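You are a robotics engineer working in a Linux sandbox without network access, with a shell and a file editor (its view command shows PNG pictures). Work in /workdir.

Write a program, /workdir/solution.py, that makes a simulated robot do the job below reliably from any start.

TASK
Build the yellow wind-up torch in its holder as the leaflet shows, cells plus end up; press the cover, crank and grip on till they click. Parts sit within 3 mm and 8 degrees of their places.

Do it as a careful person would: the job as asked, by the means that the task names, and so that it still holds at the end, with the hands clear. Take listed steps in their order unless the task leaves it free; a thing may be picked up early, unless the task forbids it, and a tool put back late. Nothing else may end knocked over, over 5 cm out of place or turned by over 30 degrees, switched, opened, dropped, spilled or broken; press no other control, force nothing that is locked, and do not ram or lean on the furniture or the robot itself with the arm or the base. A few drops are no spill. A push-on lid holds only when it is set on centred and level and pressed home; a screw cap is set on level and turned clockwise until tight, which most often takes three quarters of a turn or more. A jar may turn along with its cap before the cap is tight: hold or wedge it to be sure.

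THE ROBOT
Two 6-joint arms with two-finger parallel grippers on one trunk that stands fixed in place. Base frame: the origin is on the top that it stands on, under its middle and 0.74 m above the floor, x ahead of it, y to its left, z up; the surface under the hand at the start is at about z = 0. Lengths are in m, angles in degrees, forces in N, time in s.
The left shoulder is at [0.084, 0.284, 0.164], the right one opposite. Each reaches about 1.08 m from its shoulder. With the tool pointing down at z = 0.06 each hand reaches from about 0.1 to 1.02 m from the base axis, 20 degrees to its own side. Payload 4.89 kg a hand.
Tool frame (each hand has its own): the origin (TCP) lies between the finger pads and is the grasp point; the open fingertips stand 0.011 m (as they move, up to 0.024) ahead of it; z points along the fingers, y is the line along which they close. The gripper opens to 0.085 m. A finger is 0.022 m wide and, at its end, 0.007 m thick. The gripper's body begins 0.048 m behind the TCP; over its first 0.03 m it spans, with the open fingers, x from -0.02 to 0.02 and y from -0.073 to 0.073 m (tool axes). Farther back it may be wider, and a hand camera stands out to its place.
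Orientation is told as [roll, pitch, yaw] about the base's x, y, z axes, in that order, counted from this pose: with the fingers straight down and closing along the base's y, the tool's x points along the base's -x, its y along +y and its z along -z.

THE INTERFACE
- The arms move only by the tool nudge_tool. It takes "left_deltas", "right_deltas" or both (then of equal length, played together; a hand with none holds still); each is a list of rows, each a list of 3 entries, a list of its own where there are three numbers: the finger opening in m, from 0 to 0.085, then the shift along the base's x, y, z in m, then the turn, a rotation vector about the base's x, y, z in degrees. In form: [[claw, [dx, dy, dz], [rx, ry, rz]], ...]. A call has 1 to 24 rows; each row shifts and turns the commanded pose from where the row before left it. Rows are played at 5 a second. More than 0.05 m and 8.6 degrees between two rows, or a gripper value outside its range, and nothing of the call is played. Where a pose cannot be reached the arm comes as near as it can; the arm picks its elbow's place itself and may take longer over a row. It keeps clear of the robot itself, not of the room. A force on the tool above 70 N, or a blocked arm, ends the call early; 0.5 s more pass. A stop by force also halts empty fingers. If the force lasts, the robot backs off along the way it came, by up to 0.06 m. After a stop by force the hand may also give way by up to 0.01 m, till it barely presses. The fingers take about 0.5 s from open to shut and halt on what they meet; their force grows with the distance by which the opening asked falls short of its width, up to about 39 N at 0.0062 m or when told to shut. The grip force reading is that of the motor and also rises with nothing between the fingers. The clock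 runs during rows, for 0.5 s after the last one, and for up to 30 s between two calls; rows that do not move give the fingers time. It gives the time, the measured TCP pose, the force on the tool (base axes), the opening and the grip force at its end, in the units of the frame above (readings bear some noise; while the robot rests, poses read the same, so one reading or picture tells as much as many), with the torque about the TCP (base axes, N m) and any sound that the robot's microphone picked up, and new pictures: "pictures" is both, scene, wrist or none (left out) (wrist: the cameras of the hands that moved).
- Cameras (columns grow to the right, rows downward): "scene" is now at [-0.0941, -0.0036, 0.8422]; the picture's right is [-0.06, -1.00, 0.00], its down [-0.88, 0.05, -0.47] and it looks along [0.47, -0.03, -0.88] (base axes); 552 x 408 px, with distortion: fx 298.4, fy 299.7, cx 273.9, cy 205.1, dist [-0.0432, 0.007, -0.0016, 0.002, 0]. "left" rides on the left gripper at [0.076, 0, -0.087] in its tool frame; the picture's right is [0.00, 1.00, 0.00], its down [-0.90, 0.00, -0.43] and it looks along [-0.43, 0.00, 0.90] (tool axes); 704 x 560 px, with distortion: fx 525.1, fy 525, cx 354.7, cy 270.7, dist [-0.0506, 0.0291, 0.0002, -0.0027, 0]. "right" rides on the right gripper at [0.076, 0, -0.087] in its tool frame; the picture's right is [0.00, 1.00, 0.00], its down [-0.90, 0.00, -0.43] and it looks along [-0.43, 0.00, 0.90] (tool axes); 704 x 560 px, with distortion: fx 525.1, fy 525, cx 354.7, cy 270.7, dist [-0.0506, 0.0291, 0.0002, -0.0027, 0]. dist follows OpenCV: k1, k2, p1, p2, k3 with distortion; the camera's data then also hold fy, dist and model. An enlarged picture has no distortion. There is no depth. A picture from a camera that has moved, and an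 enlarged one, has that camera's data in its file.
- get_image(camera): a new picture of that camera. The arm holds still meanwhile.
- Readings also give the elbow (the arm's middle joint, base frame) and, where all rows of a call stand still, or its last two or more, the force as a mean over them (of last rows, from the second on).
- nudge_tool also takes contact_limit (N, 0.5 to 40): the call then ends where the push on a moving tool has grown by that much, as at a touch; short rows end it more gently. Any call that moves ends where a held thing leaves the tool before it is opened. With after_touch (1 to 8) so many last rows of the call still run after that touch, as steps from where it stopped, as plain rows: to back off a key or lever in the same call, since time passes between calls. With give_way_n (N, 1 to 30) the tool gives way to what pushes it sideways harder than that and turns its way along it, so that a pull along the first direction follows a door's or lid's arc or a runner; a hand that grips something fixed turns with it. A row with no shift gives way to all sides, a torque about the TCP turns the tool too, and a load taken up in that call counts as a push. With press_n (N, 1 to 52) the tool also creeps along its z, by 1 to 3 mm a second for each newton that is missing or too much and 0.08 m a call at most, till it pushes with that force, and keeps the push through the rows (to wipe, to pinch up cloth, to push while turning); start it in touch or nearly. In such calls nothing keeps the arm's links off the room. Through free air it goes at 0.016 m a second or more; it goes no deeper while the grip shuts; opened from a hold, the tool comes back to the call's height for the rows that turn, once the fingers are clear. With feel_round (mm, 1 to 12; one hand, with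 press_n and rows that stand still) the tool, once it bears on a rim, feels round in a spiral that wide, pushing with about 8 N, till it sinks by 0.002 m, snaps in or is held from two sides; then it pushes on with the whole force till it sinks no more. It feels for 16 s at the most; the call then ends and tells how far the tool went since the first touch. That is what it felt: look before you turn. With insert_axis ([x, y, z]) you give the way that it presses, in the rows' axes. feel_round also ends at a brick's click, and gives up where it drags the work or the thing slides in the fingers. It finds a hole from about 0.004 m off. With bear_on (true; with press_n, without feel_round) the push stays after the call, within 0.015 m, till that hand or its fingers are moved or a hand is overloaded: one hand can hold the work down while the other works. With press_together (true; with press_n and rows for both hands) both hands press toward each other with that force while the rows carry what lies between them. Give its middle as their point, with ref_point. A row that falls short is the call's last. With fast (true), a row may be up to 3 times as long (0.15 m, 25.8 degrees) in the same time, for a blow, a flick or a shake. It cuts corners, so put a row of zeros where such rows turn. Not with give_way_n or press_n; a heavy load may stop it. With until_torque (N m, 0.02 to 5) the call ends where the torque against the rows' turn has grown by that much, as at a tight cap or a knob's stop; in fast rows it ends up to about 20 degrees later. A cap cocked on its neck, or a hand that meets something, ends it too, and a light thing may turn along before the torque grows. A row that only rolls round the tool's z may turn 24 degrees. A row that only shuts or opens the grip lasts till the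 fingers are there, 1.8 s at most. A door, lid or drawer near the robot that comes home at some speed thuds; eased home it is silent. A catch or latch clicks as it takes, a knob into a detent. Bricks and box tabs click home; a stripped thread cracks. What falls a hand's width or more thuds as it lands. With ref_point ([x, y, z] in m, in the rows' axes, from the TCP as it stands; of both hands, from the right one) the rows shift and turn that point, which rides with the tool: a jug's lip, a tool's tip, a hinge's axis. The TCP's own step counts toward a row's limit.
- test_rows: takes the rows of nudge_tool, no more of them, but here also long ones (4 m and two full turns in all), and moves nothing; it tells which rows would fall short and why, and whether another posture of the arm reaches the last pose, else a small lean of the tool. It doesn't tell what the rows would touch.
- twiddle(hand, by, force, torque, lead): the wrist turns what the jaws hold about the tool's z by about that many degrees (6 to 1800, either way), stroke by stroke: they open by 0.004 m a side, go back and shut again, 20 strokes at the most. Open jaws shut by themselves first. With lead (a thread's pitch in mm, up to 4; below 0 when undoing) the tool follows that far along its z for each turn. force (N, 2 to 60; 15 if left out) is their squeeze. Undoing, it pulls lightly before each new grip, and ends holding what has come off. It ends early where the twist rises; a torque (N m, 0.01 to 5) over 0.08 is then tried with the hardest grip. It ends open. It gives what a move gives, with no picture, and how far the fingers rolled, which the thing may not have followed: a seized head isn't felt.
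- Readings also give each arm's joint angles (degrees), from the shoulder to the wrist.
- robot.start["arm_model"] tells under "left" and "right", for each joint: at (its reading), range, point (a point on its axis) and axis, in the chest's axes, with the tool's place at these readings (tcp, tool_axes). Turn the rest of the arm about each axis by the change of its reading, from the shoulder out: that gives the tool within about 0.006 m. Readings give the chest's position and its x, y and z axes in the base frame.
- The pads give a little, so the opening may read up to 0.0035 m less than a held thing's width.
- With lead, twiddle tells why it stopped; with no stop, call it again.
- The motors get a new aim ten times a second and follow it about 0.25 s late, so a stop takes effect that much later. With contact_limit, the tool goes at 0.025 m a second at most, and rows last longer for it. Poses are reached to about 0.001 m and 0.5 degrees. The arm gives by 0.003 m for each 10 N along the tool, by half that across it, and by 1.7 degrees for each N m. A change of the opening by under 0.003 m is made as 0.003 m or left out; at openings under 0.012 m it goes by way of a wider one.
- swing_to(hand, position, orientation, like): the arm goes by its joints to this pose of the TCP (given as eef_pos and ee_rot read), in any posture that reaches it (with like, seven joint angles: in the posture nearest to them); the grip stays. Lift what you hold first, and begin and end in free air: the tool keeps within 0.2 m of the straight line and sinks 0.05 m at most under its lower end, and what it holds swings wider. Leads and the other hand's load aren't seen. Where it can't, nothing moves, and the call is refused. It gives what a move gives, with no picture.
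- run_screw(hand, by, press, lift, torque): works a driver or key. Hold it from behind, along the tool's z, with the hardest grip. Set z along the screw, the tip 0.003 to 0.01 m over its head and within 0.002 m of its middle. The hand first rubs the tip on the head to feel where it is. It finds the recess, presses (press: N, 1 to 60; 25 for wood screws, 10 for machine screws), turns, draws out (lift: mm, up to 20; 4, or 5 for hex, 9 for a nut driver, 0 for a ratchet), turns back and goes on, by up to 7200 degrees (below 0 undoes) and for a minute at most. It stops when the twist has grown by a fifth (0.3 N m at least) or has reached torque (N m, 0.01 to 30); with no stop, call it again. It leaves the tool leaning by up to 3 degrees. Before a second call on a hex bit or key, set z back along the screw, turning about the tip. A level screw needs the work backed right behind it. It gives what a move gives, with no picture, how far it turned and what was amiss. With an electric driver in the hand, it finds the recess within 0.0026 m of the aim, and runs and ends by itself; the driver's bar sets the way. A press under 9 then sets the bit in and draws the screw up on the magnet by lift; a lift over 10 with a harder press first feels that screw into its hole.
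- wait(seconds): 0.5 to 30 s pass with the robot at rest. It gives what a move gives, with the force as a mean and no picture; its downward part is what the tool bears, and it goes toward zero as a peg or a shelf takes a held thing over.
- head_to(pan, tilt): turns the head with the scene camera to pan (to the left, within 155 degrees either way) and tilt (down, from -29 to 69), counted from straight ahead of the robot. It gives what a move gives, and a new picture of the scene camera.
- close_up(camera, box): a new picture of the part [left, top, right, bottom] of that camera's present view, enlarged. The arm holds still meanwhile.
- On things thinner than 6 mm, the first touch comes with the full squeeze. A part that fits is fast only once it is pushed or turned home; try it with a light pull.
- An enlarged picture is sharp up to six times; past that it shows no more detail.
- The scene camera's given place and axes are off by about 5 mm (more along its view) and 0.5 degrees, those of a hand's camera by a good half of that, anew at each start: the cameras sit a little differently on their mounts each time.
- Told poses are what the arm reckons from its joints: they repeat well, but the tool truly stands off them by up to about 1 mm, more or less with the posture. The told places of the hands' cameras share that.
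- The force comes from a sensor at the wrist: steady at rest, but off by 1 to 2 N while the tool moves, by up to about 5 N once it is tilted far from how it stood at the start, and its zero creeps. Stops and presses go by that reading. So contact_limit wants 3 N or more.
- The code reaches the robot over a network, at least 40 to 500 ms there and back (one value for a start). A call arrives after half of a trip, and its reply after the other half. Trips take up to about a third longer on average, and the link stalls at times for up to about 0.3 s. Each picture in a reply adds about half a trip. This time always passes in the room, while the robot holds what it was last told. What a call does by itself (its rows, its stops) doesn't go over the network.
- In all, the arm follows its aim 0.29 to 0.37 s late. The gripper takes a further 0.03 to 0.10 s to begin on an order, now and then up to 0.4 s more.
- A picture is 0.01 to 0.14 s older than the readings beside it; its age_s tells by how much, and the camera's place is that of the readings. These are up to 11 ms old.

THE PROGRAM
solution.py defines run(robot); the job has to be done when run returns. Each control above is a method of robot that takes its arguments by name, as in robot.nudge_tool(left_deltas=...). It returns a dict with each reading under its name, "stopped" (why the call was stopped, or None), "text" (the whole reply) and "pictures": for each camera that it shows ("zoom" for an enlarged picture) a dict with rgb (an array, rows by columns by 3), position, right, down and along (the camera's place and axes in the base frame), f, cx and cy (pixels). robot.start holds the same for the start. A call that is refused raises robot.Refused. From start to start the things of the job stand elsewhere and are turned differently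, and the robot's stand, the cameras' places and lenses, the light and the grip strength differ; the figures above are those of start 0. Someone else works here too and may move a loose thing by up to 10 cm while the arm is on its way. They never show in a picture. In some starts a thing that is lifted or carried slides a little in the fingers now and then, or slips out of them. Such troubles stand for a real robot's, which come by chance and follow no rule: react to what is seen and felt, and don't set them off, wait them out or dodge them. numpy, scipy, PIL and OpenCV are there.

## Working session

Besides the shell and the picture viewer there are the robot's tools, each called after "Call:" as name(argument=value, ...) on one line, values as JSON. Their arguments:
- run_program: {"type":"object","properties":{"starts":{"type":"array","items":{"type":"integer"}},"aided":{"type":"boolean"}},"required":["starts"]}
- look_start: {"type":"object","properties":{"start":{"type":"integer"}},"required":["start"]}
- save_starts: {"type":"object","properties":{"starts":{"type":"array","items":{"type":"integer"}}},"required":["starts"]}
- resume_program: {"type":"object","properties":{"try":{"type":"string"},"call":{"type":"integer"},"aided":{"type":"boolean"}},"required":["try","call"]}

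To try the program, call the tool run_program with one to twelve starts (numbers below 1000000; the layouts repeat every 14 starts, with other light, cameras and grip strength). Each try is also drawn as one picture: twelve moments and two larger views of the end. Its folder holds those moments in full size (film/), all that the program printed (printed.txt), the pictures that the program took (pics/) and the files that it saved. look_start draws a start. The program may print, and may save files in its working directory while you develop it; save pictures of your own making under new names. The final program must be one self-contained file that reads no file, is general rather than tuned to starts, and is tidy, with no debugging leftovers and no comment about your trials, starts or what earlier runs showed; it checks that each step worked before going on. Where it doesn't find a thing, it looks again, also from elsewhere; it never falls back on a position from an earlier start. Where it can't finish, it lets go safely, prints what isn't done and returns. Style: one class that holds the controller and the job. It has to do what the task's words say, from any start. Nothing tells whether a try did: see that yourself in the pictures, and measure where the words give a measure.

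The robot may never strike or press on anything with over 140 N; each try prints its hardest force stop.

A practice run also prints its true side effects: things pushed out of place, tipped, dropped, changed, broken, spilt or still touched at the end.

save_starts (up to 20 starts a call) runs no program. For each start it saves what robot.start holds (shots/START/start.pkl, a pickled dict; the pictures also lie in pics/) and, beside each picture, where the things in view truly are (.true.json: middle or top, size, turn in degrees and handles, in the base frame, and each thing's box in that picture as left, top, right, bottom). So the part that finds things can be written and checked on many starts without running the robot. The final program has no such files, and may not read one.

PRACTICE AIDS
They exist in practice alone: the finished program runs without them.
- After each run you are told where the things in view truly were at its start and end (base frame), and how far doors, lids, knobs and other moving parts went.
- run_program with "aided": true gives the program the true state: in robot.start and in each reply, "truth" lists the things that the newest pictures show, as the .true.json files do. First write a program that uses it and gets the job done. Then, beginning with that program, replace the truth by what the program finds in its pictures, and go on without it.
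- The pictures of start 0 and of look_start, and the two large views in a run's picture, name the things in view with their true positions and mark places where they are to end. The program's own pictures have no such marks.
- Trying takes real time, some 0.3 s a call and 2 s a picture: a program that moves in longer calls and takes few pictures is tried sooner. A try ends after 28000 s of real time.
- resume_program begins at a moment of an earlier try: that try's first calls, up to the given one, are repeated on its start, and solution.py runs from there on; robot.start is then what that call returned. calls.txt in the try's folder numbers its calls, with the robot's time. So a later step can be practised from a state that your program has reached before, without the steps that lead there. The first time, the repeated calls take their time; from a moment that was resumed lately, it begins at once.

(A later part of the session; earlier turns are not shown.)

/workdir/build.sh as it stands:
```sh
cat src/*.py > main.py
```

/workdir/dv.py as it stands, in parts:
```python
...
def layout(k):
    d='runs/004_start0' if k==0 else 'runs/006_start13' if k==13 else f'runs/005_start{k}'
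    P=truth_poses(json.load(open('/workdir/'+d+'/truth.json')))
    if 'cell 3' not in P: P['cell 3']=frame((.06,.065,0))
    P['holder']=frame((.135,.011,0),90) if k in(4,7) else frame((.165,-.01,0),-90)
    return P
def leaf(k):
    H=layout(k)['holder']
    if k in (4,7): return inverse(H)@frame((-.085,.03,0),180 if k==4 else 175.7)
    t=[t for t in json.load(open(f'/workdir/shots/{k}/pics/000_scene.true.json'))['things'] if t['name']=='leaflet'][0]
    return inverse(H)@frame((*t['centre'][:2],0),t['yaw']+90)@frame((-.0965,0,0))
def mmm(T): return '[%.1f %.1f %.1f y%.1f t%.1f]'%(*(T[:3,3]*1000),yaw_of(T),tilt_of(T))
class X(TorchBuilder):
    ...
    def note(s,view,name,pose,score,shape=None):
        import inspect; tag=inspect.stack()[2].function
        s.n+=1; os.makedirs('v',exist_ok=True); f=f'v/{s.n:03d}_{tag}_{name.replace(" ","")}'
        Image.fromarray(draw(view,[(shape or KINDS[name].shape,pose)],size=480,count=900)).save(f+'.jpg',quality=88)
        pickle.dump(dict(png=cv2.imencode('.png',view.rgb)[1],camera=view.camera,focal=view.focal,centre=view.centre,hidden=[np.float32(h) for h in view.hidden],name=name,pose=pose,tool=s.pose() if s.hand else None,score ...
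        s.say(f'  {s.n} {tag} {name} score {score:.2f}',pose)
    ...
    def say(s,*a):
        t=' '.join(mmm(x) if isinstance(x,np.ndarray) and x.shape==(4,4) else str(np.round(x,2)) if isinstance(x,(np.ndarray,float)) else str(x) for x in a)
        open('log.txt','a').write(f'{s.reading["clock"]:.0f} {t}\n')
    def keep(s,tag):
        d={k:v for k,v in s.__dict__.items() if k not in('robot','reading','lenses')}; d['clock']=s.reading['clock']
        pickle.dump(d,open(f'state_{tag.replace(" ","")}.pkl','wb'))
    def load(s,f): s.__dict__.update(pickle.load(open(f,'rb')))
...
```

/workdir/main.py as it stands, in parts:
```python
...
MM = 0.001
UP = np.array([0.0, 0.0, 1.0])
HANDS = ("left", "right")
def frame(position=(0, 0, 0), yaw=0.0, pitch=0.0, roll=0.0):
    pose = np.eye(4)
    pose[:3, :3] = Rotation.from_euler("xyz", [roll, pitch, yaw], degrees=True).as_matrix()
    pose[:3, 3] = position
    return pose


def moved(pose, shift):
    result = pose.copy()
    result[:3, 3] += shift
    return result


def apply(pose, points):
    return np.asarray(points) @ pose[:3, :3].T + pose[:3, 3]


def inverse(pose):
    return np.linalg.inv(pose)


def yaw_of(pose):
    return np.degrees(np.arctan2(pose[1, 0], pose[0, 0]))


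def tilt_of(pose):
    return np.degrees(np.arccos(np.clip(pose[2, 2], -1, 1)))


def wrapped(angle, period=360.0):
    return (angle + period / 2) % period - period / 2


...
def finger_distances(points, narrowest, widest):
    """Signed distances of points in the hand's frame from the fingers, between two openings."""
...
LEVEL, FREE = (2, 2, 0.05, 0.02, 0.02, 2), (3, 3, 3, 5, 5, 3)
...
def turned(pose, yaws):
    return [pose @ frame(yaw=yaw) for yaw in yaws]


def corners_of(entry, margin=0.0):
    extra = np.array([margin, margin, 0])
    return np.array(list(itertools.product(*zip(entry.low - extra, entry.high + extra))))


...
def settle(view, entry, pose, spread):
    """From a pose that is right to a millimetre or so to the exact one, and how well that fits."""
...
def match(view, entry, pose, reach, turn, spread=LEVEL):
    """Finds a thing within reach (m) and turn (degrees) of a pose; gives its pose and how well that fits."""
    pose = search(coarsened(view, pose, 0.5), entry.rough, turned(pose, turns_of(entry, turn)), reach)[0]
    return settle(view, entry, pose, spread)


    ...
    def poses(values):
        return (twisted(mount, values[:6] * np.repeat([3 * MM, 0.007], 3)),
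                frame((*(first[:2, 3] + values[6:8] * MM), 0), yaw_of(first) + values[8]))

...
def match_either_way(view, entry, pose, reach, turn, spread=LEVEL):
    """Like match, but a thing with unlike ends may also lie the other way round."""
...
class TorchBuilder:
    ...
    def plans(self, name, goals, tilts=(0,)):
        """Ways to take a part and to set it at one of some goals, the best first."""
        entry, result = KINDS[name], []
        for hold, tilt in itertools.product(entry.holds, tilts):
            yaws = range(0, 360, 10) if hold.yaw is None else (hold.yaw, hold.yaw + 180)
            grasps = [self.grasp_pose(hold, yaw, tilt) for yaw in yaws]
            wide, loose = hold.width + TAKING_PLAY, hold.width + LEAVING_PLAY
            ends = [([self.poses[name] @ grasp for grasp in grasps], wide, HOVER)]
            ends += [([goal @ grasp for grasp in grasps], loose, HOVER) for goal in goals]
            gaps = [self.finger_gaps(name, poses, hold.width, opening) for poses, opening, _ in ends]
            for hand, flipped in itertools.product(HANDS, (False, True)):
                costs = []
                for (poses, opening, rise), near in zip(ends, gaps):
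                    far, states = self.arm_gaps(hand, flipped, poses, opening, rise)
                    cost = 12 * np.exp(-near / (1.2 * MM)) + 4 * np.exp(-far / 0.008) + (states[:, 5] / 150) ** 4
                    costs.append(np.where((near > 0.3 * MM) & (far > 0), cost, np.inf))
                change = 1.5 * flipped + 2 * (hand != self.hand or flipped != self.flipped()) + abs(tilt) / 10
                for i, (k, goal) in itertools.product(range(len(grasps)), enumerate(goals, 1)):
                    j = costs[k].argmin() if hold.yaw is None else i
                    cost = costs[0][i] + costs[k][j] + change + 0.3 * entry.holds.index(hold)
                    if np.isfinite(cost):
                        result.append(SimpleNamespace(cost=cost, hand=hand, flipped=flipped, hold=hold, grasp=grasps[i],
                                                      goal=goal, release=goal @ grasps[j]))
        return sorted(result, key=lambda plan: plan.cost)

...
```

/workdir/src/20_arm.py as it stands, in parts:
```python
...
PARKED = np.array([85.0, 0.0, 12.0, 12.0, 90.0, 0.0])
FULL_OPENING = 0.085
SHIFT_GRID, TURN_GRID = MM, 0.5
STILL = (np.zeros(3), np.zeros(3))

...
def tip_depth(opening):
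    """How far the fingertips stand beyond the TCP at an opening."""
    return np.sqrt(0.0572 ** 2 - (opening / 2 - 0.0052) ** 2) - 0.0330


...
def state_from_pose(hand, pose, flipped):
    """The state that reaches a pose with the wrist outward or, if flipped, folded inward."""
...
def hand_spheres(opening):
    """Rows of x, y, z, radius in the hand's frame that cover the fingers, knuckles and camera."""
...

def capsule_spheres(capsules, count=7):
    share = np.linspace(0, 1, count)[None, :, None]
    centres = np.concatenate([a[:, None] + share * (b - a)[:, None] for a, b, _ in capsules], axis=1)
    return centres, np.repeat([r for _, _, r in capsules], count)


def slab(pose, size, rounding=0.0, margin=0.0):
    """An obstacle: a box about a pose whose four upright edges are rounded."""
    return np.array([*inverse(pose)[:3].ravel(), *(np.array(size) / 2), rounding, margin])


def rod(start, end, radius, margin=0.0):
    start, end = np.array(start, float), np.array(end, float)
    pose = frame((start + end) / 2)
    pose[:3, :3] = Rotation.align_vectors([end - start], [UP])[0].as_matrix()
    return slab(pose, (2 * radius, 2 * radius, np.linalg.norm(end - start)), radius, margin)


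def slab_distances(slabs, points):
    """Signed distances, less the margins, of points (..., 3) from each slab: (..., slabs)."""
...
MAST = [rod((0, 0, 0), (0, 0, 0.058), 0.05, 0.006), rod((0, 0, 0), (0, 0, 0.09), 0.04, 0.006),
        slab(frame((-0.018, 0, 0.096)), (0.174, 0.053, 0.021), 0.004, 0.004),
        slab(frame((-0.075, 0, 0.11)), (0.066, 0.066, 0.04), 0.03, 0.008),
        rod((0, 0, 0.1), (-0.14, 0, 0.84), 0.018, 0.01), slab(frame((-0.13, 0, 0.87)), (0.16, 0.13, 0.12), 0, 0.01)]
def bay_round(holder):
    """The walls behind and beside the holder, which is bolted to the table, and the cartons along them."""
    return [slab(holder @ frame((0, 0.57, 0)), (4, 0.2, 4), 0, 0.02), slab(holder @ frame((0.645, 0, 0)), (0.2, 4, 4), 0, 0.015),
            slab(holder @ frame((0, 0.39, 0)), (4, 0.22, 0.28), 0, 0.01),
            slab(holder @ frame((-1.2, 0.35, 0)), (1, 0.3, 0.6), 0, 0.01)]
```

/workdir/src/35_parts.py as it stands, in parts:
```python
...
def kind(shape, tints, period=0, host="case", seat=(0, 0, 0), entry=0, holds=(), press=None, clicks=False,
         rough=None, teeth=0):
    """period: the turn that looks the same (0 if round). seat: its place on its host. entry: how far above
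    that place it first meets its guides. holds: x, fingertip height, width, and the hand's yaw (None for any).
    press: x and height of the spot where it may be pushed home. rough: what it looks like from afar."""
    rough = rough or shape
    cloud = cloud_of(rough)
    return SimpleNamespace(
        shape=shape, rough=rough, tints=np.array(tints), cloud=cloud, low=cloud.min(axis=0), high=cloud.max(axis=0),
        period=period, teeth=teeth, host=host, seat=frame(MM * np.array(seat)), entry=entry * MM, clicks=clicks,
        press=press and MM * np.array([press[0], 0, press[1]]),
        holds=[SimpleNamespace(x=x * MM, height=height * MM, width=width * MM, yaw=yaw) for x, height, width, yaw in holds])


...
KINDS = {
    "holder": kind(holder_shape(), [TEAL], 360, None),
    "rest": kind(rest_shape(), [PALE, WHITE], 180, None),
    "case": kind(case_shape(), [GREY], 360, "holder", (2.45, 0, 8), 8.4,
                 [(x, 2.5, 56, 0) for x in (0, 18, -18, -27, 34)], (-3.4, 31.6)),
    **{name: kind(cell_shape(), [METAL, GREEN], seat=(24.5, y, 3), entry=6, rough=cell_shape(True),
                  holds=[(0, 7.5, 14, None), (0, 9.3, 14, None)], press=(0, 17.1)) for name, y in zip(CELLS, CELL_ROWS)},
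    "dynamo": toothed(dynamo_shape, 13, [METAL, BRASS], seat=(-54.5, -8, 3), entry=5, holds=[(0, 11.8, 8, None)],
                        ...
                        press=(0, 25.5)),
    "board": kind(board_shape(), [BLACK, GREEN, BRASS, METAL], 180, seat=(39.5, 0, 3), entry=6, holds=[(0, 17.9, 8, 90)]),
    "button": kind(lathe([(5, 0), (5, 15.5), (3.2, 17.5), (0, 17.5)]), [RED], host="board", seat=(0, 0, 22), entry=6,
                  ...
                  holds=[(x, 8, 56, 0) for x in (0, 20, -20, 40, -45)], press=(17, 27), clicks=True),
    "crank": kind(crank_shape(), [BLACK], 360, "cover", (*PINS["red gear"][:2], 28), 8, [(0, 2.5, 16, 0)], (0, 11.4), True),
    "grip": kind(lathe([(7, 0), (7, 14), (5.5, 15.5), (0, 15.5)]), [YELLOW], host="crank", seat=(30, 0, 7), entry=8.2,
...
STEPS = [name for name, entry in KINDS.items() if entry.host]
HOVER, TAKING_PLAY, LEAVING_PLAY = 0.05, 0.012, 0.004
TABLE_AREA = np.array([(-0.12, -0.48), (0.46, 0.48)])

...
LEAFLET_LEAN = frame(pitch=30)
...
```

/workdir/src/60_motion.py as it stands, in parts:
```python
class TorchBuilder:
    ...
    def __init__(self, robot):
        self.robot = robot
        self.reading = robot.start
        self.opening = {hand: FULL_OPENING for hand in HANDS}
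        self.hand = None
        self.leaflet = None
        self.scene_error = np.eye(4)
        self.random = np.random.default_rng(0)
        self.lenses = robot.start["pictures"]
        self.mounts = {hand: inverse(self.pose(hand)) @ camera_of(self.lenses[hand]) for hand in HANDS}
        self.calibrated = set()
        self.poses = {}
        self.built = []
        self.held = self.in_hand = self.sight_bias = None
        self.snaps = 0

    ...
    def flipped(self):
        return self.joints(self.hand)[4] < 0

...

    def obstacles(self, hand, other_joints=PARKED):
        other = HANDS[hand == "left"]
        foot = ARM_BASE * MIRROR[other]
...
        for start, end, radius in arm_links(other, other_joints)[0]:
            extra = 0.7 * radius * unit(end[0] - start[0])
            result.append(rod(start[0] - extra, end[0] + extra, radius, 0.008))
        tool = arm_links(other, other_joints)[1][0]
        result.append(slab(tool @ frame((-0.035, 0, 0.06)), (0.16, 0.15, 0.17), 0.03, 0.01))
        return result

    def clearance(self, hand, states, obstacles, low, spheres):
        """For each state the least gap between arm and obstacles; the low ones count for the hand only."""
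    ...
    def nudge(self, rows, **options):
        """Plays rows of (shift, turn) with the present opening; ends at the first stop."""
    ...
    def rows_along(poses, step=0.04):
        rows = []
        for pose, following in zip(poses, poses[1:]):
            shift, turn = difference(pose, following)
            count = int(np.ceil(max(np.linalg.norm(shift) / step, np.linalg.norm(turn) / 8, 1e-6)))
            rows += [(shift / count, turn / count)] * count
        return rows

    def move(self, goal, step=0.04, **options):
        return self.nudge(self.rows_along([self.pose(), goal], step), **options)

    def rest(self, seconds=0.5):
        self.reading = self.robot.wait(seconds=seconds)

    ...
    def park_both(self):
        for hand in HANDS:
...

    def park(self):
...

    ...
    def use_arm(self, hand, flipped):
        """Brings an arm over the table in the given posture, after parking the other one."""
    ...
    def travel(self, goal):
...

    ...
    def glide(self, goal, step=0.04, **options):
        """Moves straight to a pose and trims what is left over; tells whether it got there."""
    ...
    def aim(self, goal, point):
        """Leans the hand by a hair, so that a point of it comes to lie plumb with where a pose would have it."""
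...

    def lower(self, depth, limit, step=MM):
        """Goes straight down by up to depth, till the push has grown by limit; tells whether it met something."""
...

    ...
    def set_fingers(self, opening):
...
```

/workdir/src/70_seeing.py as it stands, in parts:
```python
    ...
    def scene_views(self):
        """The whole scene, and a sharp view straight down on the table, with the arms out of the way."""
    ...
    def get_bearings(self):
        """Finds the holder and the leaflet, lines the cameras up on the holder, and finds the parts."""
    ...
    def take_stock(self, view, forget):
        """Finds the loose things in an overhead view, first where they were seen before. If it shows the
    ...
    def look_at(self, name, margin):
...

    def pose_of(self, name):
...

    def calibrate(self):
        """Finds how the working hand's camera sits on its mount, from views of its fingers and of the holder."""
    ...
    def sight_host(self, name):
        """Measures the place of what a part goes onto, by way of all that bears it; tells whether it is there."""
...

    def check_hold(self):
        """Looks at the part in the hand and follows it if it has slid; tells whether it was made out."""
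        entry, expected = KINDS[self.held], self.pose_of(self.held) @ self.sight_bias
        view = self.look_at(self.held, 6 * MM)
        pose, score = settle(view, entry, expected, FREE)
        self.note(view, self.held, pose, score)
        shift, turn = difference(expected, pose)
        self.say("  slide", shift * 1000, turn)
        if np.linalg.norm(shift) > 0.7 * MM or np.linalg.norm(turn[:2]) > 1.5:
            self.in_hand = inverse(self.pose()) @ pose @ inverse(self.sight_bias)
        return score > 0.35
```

```bash
cd /workdir; python - <<'E'
p='src/35_parts.py'; s=open(p).read()
s=s.replace('''entry=6, holds=[(0, 17.9, 8, 90)]),''','''entry=6,
                  holds=[(0, 17.9, 8, 90), (0, 15, 33, 0)]),''')
s=s.replace('''8, [(0, 2.5, 16, 0)], (0, 11.4), True),''','''8,
                  [(0, 2.5, 16, 0), (17, 2, 11, 0), (30, 8, 5, None)], (0, 11.4), True),''')
s=s.replace('TABLE_AREA =','TILTS = ((10, -10, 20, -20), (30, -30, 42, -42))\nTABLE_AREA =')
open(p,'w').write(s)
p='src/20_arm.py'; s=open(p).read()
s=s.replace('''def capsule_spheres''','''def way_up(pose):
    """The poses by which a hand leaves with a part: straight up at first, then back along its fingers."""
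    lifted = moved(pose, 0.012 * UP)
    return [pose, lifted, lifted @ frame((0, 0, 0.038))]


def capsule_spheres''')
open(p,'w').write(s)
E
cat > src/80_job.py <<'E'

    # Choosing how to hold a part

    def low_obstacles(self):
        """The boxes round the things on the table, and a layer over it that holds those not yet seen."""
        obstacles = [slab(frame((0.15, 0, -0.017)), (2, 2, 0.1))]
        for name, pose in self.poses.items():
            if name != self.held:
                low, high = KINDS[name].low, KINDS[name].high
                obstacles.append(slab(pose @ frame((low + high) / 2), high - low, 0, 4 * MM))
        return obstacles

    def load_spheres(self):
        if not self.held:
            return np.zeros((0, 4))
        low, high = KINDS[self.held].low, KINDS[self.held].high
        axes = [np.linspace(a + 0.003, b - 0.003, int((b - a) / 0.025) + 2) for a, b in zip(low, high)]
        points = apply(self.in_hand, list(itertools.product(*axes)))
        return np.column_stack([points, np.full(len(points), 0.004)])

    def clouds_beside(self, name):
        return np.vstack([apply(pose, KINDS[other].cloud) for other, pose in self.poses.items() if other != name])

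    def finger_gaps(self, name, hands, narrowest, widest):
        """For poses of the hand, the least gap between the fingers and the things other than the named one."""
        middle, points = hands[0][:3, 3], self.clouds_beside(name)
        floor = min(hand[2, 3] for hand in hands) - tip_depth(narrowest) - 0.012
        points = points[(np.linalg.norm(points[:, :2] - middle[:2], axis=1) < 0.07 + widest / 2) & (points[:, 2] > floor)]
        return np.array([finger_distances(apply(inverse(hand), points), narrowest, widest).min(initial=0.01)
                         for hand in hands])

    def arm_costs(self, hand, flipped, ways, opening):
        """For some ways of the hand, each three poses, how awkward they are for an arm in a posture."""
        states = np.array([state_from_pose(hand, pose, flipped) for way in ways for pose in way])
        gaps = self.clearance(hand, states, self.obstacles(hand), [], hand_spheres(opening)).reshape(-1, 3).min(axis=1)
        return np.where(gaps > 0, 4 * np.exp(-np.abs(gaps) / 0.008) + (states[::3, 5] / 150) ** 4, np.inf)

    def costs(self, name, ways, narrowest, widest):
        """The same for each arm and posture, with the risk of touching other things added."""
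        gaps = self.finger_gaps(name, [way[0] for way in ways], narrowest, widest)
        risks = np.where(gaps > 0.3 * MM, 12 * np.exp(-np.abs(gaps) / (1.2 * MM)), np.inf)
        return {arm: risks + self.arm_costs(*arm, ways, widest) for arm in itertools.product(HANDS, (False, True))}

    def change_cost(self, hand, flipped):
        return 1.5 * flipped + 2 * (hand != self.hand or flipped != self.flipped())

    def headroom(self, goal):
        """How far above a pose a part is carried, so as to clear all that is built."""
        top = max(apply(self.poses[name], corners_of(KINDS[name]))[:, 2].max() for name in ["holder", *self.built])
        return max(top + 0.012, 0.042) - goal[2, 3]

    @staticmethod
    def grasp_pose(hold, yaw, tilt):
        """The hand's pose in a part's frame; a leaning hand holds it near the pads' lower corner."""
        corner = 0.007 * np.clip(tilt / 20, -1, 1)
        rise = (0.011 - abs(corner)) * abs(np.sin(np.radians(tilt)))
        return frame((hold.x, 0, hold.height + rise), yaw, tilt) @ frame((-corner, 0, tip_depth(hold.width)))

    def plans(self, name, start, goals, tilts, seating=True):
        """Ways to take a part at a pose and to set it at one of some goals, the best first."""
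        entry, result = KINDS[name], []
        for (rank, hold), tilt in itertools.product(enumerate(entry.holds), tilts):
            yaws = range(0, 360, 10) if hold.yaw is None else (hold.yaw, hold.yaw + 180)
            grasps = [self.grasp_pose(hold, yaw, tilt) for yaw in yaws]
            taking = self.costs(name, [way_up(start @ grasp) for grasp in grasps], hold.width, hold.width + TAKING_PLAY)
            if all(np.isinf(costs).all() for costs in taking.values()):
                continue
            for number, goal in enumerate(goals):
                rises = np.linspace(0, self.headroom(goal), 3)
                ways = [[moved(goal @ grasp, rise * UP) for rise in rises] for grasp in grasps]
                leaving = self.costs(name, ways, hold.width, hold.width + LEAVING_PLAY)
                for arm, i in itertools.product(taking, range(len(grasps))):
                    j = i if entry.period else leaving[arm].argmin()
                    cost = taking[arm][i] + leaving[arm][j] + self.change_cost(*arm) + abs(tilt) / 10 + hold.cost
                    if np.isfinite(cost):
                        result.append(SimpleNamespace(
                            cost=cost, arm=arm, hold=hold, grasp=grasps[i], goal=goal, release=goal @ grasps[j],
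                            number=number, seating=seating))
        return sorted(result, key=lambda plan: plan.cost)

    def seats(self, name):
        entry = KINDS[name]
        return turned(self.poses[entry.host] @ entry.seat, (0, 180) if entry.period == 180 else (0,))

    def free_spots(self, name):
        """Poses on the table at which a part would have room round it, the roomiest first."""
        entry, points, spots = KINDS[name], self.clouds_beside(name), []
        fixed = [*MAST, self.leaflet_slab(), slab(self.poses["holder"] @ frame((0, -0.42, 0)), (2, 0.4, 1))]
        for x, y, yaw in itertools.product(np.arange(0.15, 0.33, 0.02), np.arange(-0.22, 0.221, 0.02),
                                           (0, 90, 180, 270)[:int(entry.period // 90) or 1]):
            spot = frame((x, y, 0), yaw) @ frame(-(entry.low + entry.high) / 2 * (1, 1, 0))
            body = slab(frame((x, y, 0), yaw), (*(entry.high - entry.low)[:2], 1))
            room = min(slab_distances([body], points[::3]).min(), slab_distances(fixed, apply(spot, corners_of(entry))).min())
            if room > 0.012:
                spots.append((np.hypot(x - 0.26, y) / 8 - min(room, 0.04), spot))
        return [spot for _, spot in sorted(spots, key=lambda pair: pair[0])]

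    def choose(self, name, tried):
        """The best plan for a part: straight to its seat or, where that is awkward, first to a handier spot."""
        def cost(plan):
            return plan.cost + sum(5 / (1 + np.abs(plan.grasp - other.grasp).sum()) for other in tried if other.arm == plan.arm)

        start, seats = self.poses[name], self.seats(name)
        options = self.plans(name, start, seats, (0,))
        if options and min(map(cost, options)) < 13:
            return min(options, key=cost)
        onward = [(plan.cost, spot) for spot in self.free_spots(name)[:8] for plan in self.plans(name, spot, seats, (0,))[:1]]
        onward = sorted(onward, key=lambda pair: pair[0])[:4]
        for tilts in ((0,), *TILTS):
            options += self.plans(name, start, seats, [tilt for tilt in tilts if tilt])
            for plan in self.plans(name, start, [spot for _, spot in onward], tilts, seating=False):
                plan.cost += onward[plan.number][0] + 1
                options.append(plan)
            if options and min(map(cost, options)) < 13:
                break
        if not options:
            raise RuntimeError(f"no arm can get at the {name}")
        return min(options, key=cost)

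    # Handling a part

    def take(self, name, plan):
        """Grasps a part and lifts it; tells whether it is in the hand. A part that is gone is forgotten."""
        entry = KINDS[name]
        self.opening[self.hand] = plan.hold.width + TAKING_PLAY
        if not self.travel(way_up(self.poses[name] @ plan.grasp)[-1]):
            return False
        self.rest()
        view = self.look_at(name, 0.012)
        pose, score = match_either_way(view, entry, self.poses.pop(name), 0.01, 6)
        self.note(view, name, pose, score)
        if score < 0.42:
            return False
        self.poses[name] = pose if entry.period else frame(pose[:3, 3], yaw_of(plan.start))
        grasp, low, high = way_up(self.poses[name] @ plan.grasp)
        if abs(wrapped(yaw_of(high) - yaw_of(self.pose()))) > 20 or not self.travel(high):
            return False
        if self.glide(low, 0.005, contact_limit=6) and self.glide(grasp, 0.004, contact_limit=6):
            self.set_fingers(0)
            self.say("width", self.width() * 1000, self.force())
            if abs(self.width() - plan.hold.width + MM) < 3 * MM and self.sight_hold(name):
                self.nudge(self.rows_along([self.pose(), low], 0.004) + self.rows_along([low, high]))
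                if self.holding():
                    return True
            self.set_fingers(plan.hold.width + TAKING_PLAY)
        self.glide(high, 0.01)
        del self.poses[name]
        return False

    def holding(self):
        """Tells whether a part is still between the fingers; one that has slipped out is forgotten."""
        if self.held and self.width() < self.held_width - 2.5 * MM:
            self.say("LOST", self.held, self.width() * 1000)
            del self.poses[self.held]
            self.held = None
        return bool(self.held)

    def place(self, name, plan):
        """Sets the held part at the plan's goal and lets go, but only once it is there; tells whether it did."""
        entry, height = KINDS[name], self.headroom(plan.goal)
        guide = entry.entry if plan.seating else 0
        if not self.travel(moved(plan.release, height * UP)):
            return False
        for attempt in range(4):
            self.rest()
            if not self.holding() or not self.check_hold() or (plan.seating and not self.sight_host(name)):
                return False
            goal = self.seats(name)[plan.number] if plan.seating else plan.goal
            if not entry.period:
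                goal = goal @ frame(yaw=yaw_of(inverse(goal) @ self.pose_of(name)))
            hand = goal @ inverse(self.in_hand)
            near = moved(hand, (guide + 3 * MM) * UP)
            if self.glide(moved(hand, height * UP)) and self.glide(near, 0.005, contact_limit=6):
                if entry.high[0] < 0.03:
                    self.aim(near, self.in_hand[:3, 3])
                self.say("  near", (inverse(goal) @ self.pose_of(name)))
                self.lower(guide + (3 if name == "button" else 5) * MM, 5)
                self.say("  low", (inverse(goal) @ self.pose_of(name)), self.force())
                self.ease()
                if self.holding() and self.check_hold():
                    offset = inverse(goal) @ self.pose_of(name)
                    self.say("  offset", offset, self.force())
                    if offset[2, 3] < max(1.5 * MM, guide - 3 * MM) and np.linalg.norm(offset[:2, 3]) < 2 * MM:
                        self.let_go(plan, goal)
                        return True
            if not self.holding():
                return False
            self.move(moved(self.pose(), (hand[2, 3] + height - self.pose()[2, 3]) * UP), 0.01)
        return False

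    def ease(self):
        """Takes back a push on what is under the hand, so that it does not sink when it lets go."""
        if self.force()[2] > 3:
            self.nudge([(round(self.force()[2] / STIFFNESS / MM - 0.3) * MM * UP, np.zeros(3)), STILL])

    def let_go(self, plan, goal):
        name, self.held = self.held, None
        self.poses[name] = goal
        self.set_fingers(plan.hold.width + LEAVING_PLAY)
        self.rise(max(self.headroom(goal), KINDS[name].high[2] + 0.012), 0.01)

    def seat_offset(self, name):
        """Looks how a part lies in its seat's frame; None if it is not seen there."""
        self.rest()
        seat, view = self.poses[name], self.look_at(name, 6 * MM)
        fits = [settle(view, KINDS[name], moved(seat, z * MM * UP), (0.4, 0.4, 3, 1, 1, 3)) for z in (0, 2.5, 5)]
        pose, score = max(fits, key=lambda fit: fit[1])
        self.note(view, name, pose, score)
        self.say("  seat offset", inverse(seat) @ pose, [round(float(f[1]), 2) for f in fits])
        return inverse(seat) @ pose if score > 0.35 else None

    def press(self, name):
        """Pushes a part home with the shut fingertips; tells whether it clicked or came down to its seat."""
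        entry, snaps = KINDS[name], self.snaps
        spot = apply(self.poses[name], entry.press) + tip_depth(0) * UP
        ways = [[frame(spot + rise * UP, yaw) for rise in (0, 0.012, 0.03)] for yaw in range(0, 360, 15)]
        cost, arm, number = min((cost + 3 * self.change_cost(*arm), arm, number)
                                for arm, costs in self.costs(name, ways, 0, 0).items() for number, cost in enumerate(costs))
        if np.isinf(cost):
            return False
        self.take_up(*arm)
        if arm[0] != self.sighted_by and not self.sight_host(name):
            pass
        home, near, high = ways[number]
        self.opening[self.hand] = 0
        if not (self.travel(high) and self.glide(near, 0.005, contact_limit=6)):
            return False
        self.lower(0.014, 6)
        done = False
        for _ in range(16):
            gap, force = self.pose()[2, 3] - home[2, 3], self.force()[2]
            self.say("  press", gap * 1000, self.force(), self.snaps)
            done = self.snaps > snaps if entry.clicks else gap < 0.7 * MM
            if done or force > 56 or gap < -2.5 * MM:
                break
            self.nudge([(-2 * MM * UP, np.zeros(3))])
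        self.rise(0.03 + force / STIFFNESS, 0.01)
        return done

    def take_up(self, hand, flipped):
        self.use_arm(hand, flipped)
        if hand not in self.calibrated:
            self.calibrate()

    # The job

    def find(self, name):
        self.take_stock(self.scene_views()[1], forget=True)
        if name not in self.poses:
            raise RuntimeError(f"the {name} is nowhere to be seen")

    def fit(self, name):
        """Carries out one step of the leaflet."""
        entry, tried = KINDS[name], []
        for _ in range(8):
            if name not in self.poses:
                self.find(name)
            plan = self.choose(name, tried)
            plan.start = self.poses[name]
            self.say("==", name, plan.arm, "cost", float(plan.cost), "seating", plan.seating, plan.grasp, plan.goal)
            self.take_up(*plan.arm)
            snaps = self.snaps
            if not (self.take(name, plan) and self.place(name, plan)):
                tried.append(plan)
                if self.holding():
                    raise RuntimeError(f"the {name} does not go in")
                continue
            if plan.seating:
                self.built.append(name)
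                offset = self.seat_offset(name)
                if entry.clicks and self.snaps == snaps or (offset is not None and offset[2, 3] > 1.2 * MM and entry.press is not None):
                    self.say("pressed", self.press(name))
                    self.set_fingers(0.04)
                    offset = self.seat_offset(name)
                return
        raise RuntimeError(f"the {name} could not be fitted")

    def build(self):
        self.park_both()
        self.get_bearings()
        for name in STEPS:
            self.keep(name)
            self.fit(name)
        self.park()
E
python - <<'E'
p='/workdir/src/80_job.py'; s=open(p).read()
s=s.replace('''        if arm[0] != self.sighted_by and not self.sight_host(name):
            pass
''','')
s=s.replace('for (rank, hold), tilt in itertools.product(enumerate(entry.holds), tilts)','for hold, tilt in itertools.product(entry.holds, tilts)')
open(p,'w').write(s)
p='/workdir/src/35_parts.py'; s=open(p).read()
s=s.replace('''holds=[SimpleNamespace(x=x * MM, height=height * MM, width=width * MM, yaw=yaw) for x, height, width, yaw in holds])''','''holds=[SimpleNamespace(x=x * MM, height=height * MM, width=width * MM, yaw=yaw, cost=rank + abs(x) / 10)
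               for rank, (x, height, width, yaw) in enumerate(holds)])''')
s=s.replace('HOVER, TAKING_PLAY, LEAVING_PLAY = 0.05, 0.012, 0.004','TAKING_PLAY, LEAVING_PLAY = 0.012, 0.004')
open(p,'w').write(s)
p='/workdir/src/20_arm.py'; s=open(p).read()
s=s.replace('FULL_OPENING = 0.085\n','FULL_OPENING = 0.085\nSTIFFNESS = 3000.0\n')
open(p,'w').write(s)
p='/workdir/src/60_motion.py'; s=open(p).read()
s=s.replace('''        result = [*MAST, *bay_round(self.poses["holder"]), rod(foot * (1, 1, 0), foot * (1, 1, 1.45), 0.062, 0.006),
                  slab(self.poses["holder"] @ self.leaflet @ LEAFLET_LEAN @ frame((0.1, 0, 0.152)), (0.2, 0.43, 0.304), 0, 0.008)]
''','''        result = [*MAST, *bay_round(self.poses["holder"]), self.leaflet_slab(),
                  rod(foot * (1, 1, 0), foot * (1, 1, 1.45), 0.062, 0.006)]
''').replace('''    def obstacles(self''','''    def leaflet_slab(self):
        sheet = self.poses["holder"] @ self.leaflet @ LEAFLET_LEAN
        return slab(sheet @ frame((0.1, 0, 0.152)), (0.2, 0.43, 0.304), 0, 0.008)

    def obstacles(self''').replace('self.held = self.in_hand = self.sight_bias = None','self.held = self.held_width = self.in_hand = self.sight_bias = None')
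open(p,'w').write(s)
p='/workdir/src/70_seeing.py'; s=open(p).read()
s=s.replace('''    def check_hold''','''    def sight_hold(self, name):
        """Measures how a part that still stands on the table lies in the shut fingers; tells whether it does."""
        view = self.look_at(name, 7 * MM)
        pose, score = match(view, KINDS[name], self.poses[name], 5 * MM, 4)
        self.note(view, name, pose, score)
        if score > 0.35:
            self.held, self.held_width, self.in_hand = name, self.width(), inverse(self.pose()) @ pose
            self.sight_bias = inverse(pose) @ settle(view, KINDS[name], pose, FREE)[0]
            self.say("  in hand", self.in_hand, "bias", self.sight_bias)
        return score > 0.35

    def check_hold''')
open(p,'w').write(s)
E
sh build.sh
cat > tmp/t5.py <<'E'
import sys; sys.path.insert(0,'/workdir')
from dv import *
def d(p): return f"{p.arm[0][0]}{'B' if p.arm[1] else ''}{p.cost:.0f}"+(f"t{tilt_of(p.grasp):.0f}" if tilt_of(p.grasp)>1 else '')+(f"h{p.hold.cost:.0f}" if p.hold.cost else '')+('' if p.seating else '>'+mmm(p.goal))
for k in map(int,sys.argv[1:]):
    b=X(SimpleNamespace(start=pickle.load(open(f'shots/{k}/start.pkl','rb')))); b.poses=layout(k); b.leaflet=leaf(k); b.reading=dict(b.reading)
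    out=[]; t0=time.time()
    for name in STEPS:
        o=name[:3]+name[-1]+':'
        for i in range(3):
            try: p=b.choose(name,[])
            except RuntimeError: o+='NONE'; break
            b.hand=p.arm[0]; b.reading[b.hand+'_joint angles']=[0,0,0,0,0,-90 if p.arm[1] else 90,0]; o+=d(p)
            if p.seating: break
            b.poses[name]=p.goal
        out.append(o); b.poses[name]=b.seats(name)[0]; b.built.append(name)
    print(k,' '.join(out),round(time.time()-t0))
E
OMP_NUM_THREADS=1 python tmp/t5.py 0 1 2 3 4 5 6 & OMP_NUM_THREADS=1 python tmp/t5.py 7 8 9 10 11 12 13; wait
```

```text
0 case:r6 cel1:r6h1 cel2:r5h1 cel3:r8h1 dyno:r1 whir:r4 blur:r3 redr:r0 boad:rB6 butn:rB2 lens:rB3h1 refr:rB5h0 covr:rB2 crak:l12t20h5 grip:l0 7
1 case:r7 cel1:r5h1 cel2:r5h1 cel3:r8h1 dyno:l3 whir:l4 blur:l1 redr:r3 boad:lB6 butn:l3 lens:rB5h1 refr:rB5h0 covr:rB2 crak:l5t10 grip:l1 7
2 case:r4 cel1:r5h1 cel2:r5h1 cel3:r8h1 dyno:r1 whir:r4 blur:l3 redr:r3 boad:rB5 butn:rB2 lens:rB3h1 refr:rB5h0 covr:rB2 crak:l9t10h5 grip:l0 8
3 case:r4 cel1:r5h1 cel2:r5h1 cel3:r8h1 dyno:r1 whir:r4 blur:l3 redr:r3 boad:rB6 butn:rB2 lens:rB3h1 refr:rB8t20h0 covr:rB2 crak:l3 grip:l0 4
4 case:rB28t20>[310.0 -120.0 0.0 y90.0 t0.0]l11t20h3 cel1:l8t20h1 cel2:r9h1 cel3:r11h1 dyno:r2 whir:rB9 blur:rB4 redr:rB4 boad:l6 butn:l2 lens:lB6h1 refr:lB6h0 covr:lB11h7 crak:lB4 grip:lB3 18
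5 case:r4 cel1:r5h1 cel2:r5h1 cel3:r9h1 dyno:l5t10 whir:l4 blur:l2 redr:r2 boad:rB12t10h1 butn:rB2 lens:rB5h1 refr:rB5h0 covr:rB3 crak:rB3 grip:l3 9
6 case:r4 cel1:r5h1 cel2:r5h1 cel3:r8h1 dyno:r1 whir:l6 blur:l1 redr:r3 boad:rB6t10 butn:rB3 lens:rB3h1 refr:rB5h0 covr:rB2 crak:l8t20 grip:l0 10
7 case:rB23h7 cel1:rB8t30h1 cel2:r7t20h1 cel3:r11h1 dyno:r2 whir:rB9 blur:rB4 redr:rB4 boad:l6 butn:lB5 lens:lB4h1 refr:lB6h0 covr:lB11h7 crak:lB6 grip:lB3 26
8 case:r4 cel1:r5h1 cel2:r7t20h1 cel3:r8h1 dyno:r1 whir:r5 blur:r1 redr:r0 boad:lB9h1>[270.0 20.0 0.0 y0.0 t0.0]lB3 butn:l3 lens:l3t20h1 refr:l4h0 covr:l0 crak:l8h5 grip:l0 16
9 case:r4 cel1:r5h1 cel2:r5h1 cel3:r8h1 dyno:r1 whir:r4 blur:l6 redr:r2 boad:rB7 butn:rB2 lens:rB4h1 refr:rB5h0 covr:rB2 crak:l3 grip:l0 4
10 case:l4 cel1:l5h1 cel2:l5h1 cel3:l8h1 dyno:l2 whir:r6 blur:r1 redr:l2 boad:l4 butn:l7t20 lens:l2h1 refr:l4h0 covr:l0 crak:l2 grip:l0 7
11 case:r4 cel1:r5h1 cel2:r5h1 cel3:r8h1 dyno:r1 whir:r4 blur:l3 redr:r2 boad:rB7 butn:rB2 lens:rB3h1 refr:rB5h0 covr:rB11h7 crak:l11t20h5 grip:l1 7
12 case:r4 cel1:r5h1 cel2:r6h1 cel3:r8h1 dyno:r3t20 whir:r4 blur:l3 redr:r3 boad:rB5 butn:rB2 lens:rB3h1 refr:rB5h0 covr:rB2 crak:l3 grip:l0 8
13 case:r4 cel1:r6h1 cel2:r5h1 cel3:r8h1 dyno:r1 whir:r4 blur:l3 redr:r2 boad:l11t30h1>[270.0 20.0 0.0 y0.0 t0.0]l2 butn:l5t20 lens:l4t20h1 refr:l6h0 covr:l0 crak:l1 grip:l3 11
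```

```bash
cd /workdir; cat > solution.py <<'E'
import sys; sys.path.insert(0,'/workdir')
from dv import *
import traceback
def run(robot):
    b=X(robot); t=time.time()
    try: b.build()
    except Exception as e:
        b.keep('fail'); b.say(traceback.format_exc()); print('FAILED',repr(e),b.built[-1:])
    b.say('real time',time.time()-t)
E
cat > lg.sh <<'E'
#!/bin/sh
# usage: lg.sh rundir [pattern]
cut -c1-${W:-220} runs/$1/log.txt | grep -E "${2:-.}"
E
chmod +x lg.sh
```

```text
(no output)
```

Call:
run_program(starts=[9,4], aided=true)

```text
start 9: the program ran to its end; ended at 763 s after 496 calls; force stops 0; side effects: none; picture: runs/016_start9/film.png
truly, at the start (base frame, m): bottom case middle [0.299, 0.208, 0.016], turned -93.0 degrees; short cell middle [0.323, 0.026, 0.009], turned -104.0 degrees; short cell middle [0.167, 0.173, 0.009], turned -51.0 degrees; short cell middle [0.157, 0.259, 0.009], turned 11.0 degrees; dynamo middle [0.241, 0.1, 0.01], turned -50.0 degrees; white gear middle [0.226, 0.221, 0.006], turned -95.0 degrees; blue gear middle [0.049, 0.077, 0.006], turned -69.0 degrees; red gear middle [0.02, 0.245, 0.013], turned -92.0 degrees; switch board middle [0.013, -0.11, 0.018], turned -88.0 degrees; triple reflector middle [0.174, -0.167, 0.013], turned -91.0 degrees; flat lens middle [0.014, -0.15, 0.018], turned -88.0 degrees; top cover middle [0.24, -0.285, 0.014], turned -85.0 degrees; crank arm middle [0.103, -0.192, 0.008], turned 7.0 degrees; crank grip middle [0.049, -0.248, 0.008], turned -99.0 degrees; leaflet middle [0.474, 0.011, 0.133], turned -97.0 degrees; gear carton middle [0.53, 0.44, 0.065], turned -87.0 degrees
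truly, at the end (base frame, m): bottom case middle [0.165, -0.012, 0.024], turned -90.0 degrees; push button middle [0.166, -0.052, 0.042], turned -60.0 degrees; triple reflector middle [0.165, -0.066, 0.024], turned -90.0 degrees; top cover middle [0.165, -0.012, 0.033], turned -90.0 degrees; crank arm middle [0.17, -0.023, 0.054], turned -88.0 degrees; crank grip middle [0.171, -0.04, 0.061], turned -128.0 degrees
truly, parts that move: sample box inner wall turns from 90 (shut) to 0 (open) degrees: 0 at the start, 0 to 0 on the way, 0 at the end

start 4: the program ran to its end; ended at 746 s after 476 calls; force stops 0; side effects: wu cover is still touched; picture: runs/016_start4/film.png
truly, at the start (base frame, m): bottom case middle [0.031, -0.145, 0.016], turned 110.0 degrees; short cell middle [0.173, -0.162, 0.009], turned 53.0 degrees; short cell middle [0.133, -0.164, 0.009], turned 138.0 degrees; short cell middle [0.209, -0.127, 0.009], turned -157.0 degrees; dynamo middle [0.265, -0.029, 0.01], turned 98.0 degrees; white gear middle [0.187, -0.256, 0.006], turned 68.0 degrees; blue gear middle [0.312, -0.001, 0.006], turned 83.0 degrees; red gear middle [0.314, -0.246, 0.013], turned 76.0 degrees; switch board middle [0.306, 0.137, 0.018], turned 104.0 degrees; triple reflector middle [0.233, 0.241, 0.013], turned 71.0 degrees; flat lens middle [0.296, 0.176, 0.018], turned 104.0 degrees; top cover middle [0.043, 0.186, 0.014], turned 84.0 degrees; crank arm middle [0.3, 0.234, 0.008], turned 135.0 degrees; crank grip middle [0.114, 0.213, 0.008], turned 108.0 degrees; slotted rest middle [0.301, 0.157, 0.005], turned 104.0 degrees
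truly, at the end (base frame, m): bottom case middle [0.135, 0.013, 0.024], turned 90.0 degrees; short cell middle [0.151, 0.037, 0.02], turned 74.0 degrees; short cell middle [0.135, 0.037, 0.02], turned 99.0 degrees; short cell middle [0.119, 0.037, 0.02], turned 132.0 degrees; dynamo middle [0.143, -0.042, 0.021], turned -173.0 degrees; white gear middle [0.129, -0.03, 0.028], turned 125.0 degrees; red gear middle [0.131, 0.009, 0.043], turned -163.0 degrees; switch board middle [0.135, 0.053, 0.025], turned 90.0 degrees; flat lens middle [0.135, 0.079, 0.025], turned 90.0 degrees; top cover middle [0.135, 0.013, 0.081], turned 91.0 degrees; crank arm middle [0.3, 0.234, 0.008], turned 135.0 degrees; crank grip middle [0.114, 0.213, 0.008], turned 108.0 degrees; slotted rest middle [0.301, 0.157, 0.005], turned 104.0 degrees; leaflet middle [-0.179, 0.032, 0.133], turned 92.0 degrees
FAILED RuntimeError('the cover does not go in') ['reflector']
```

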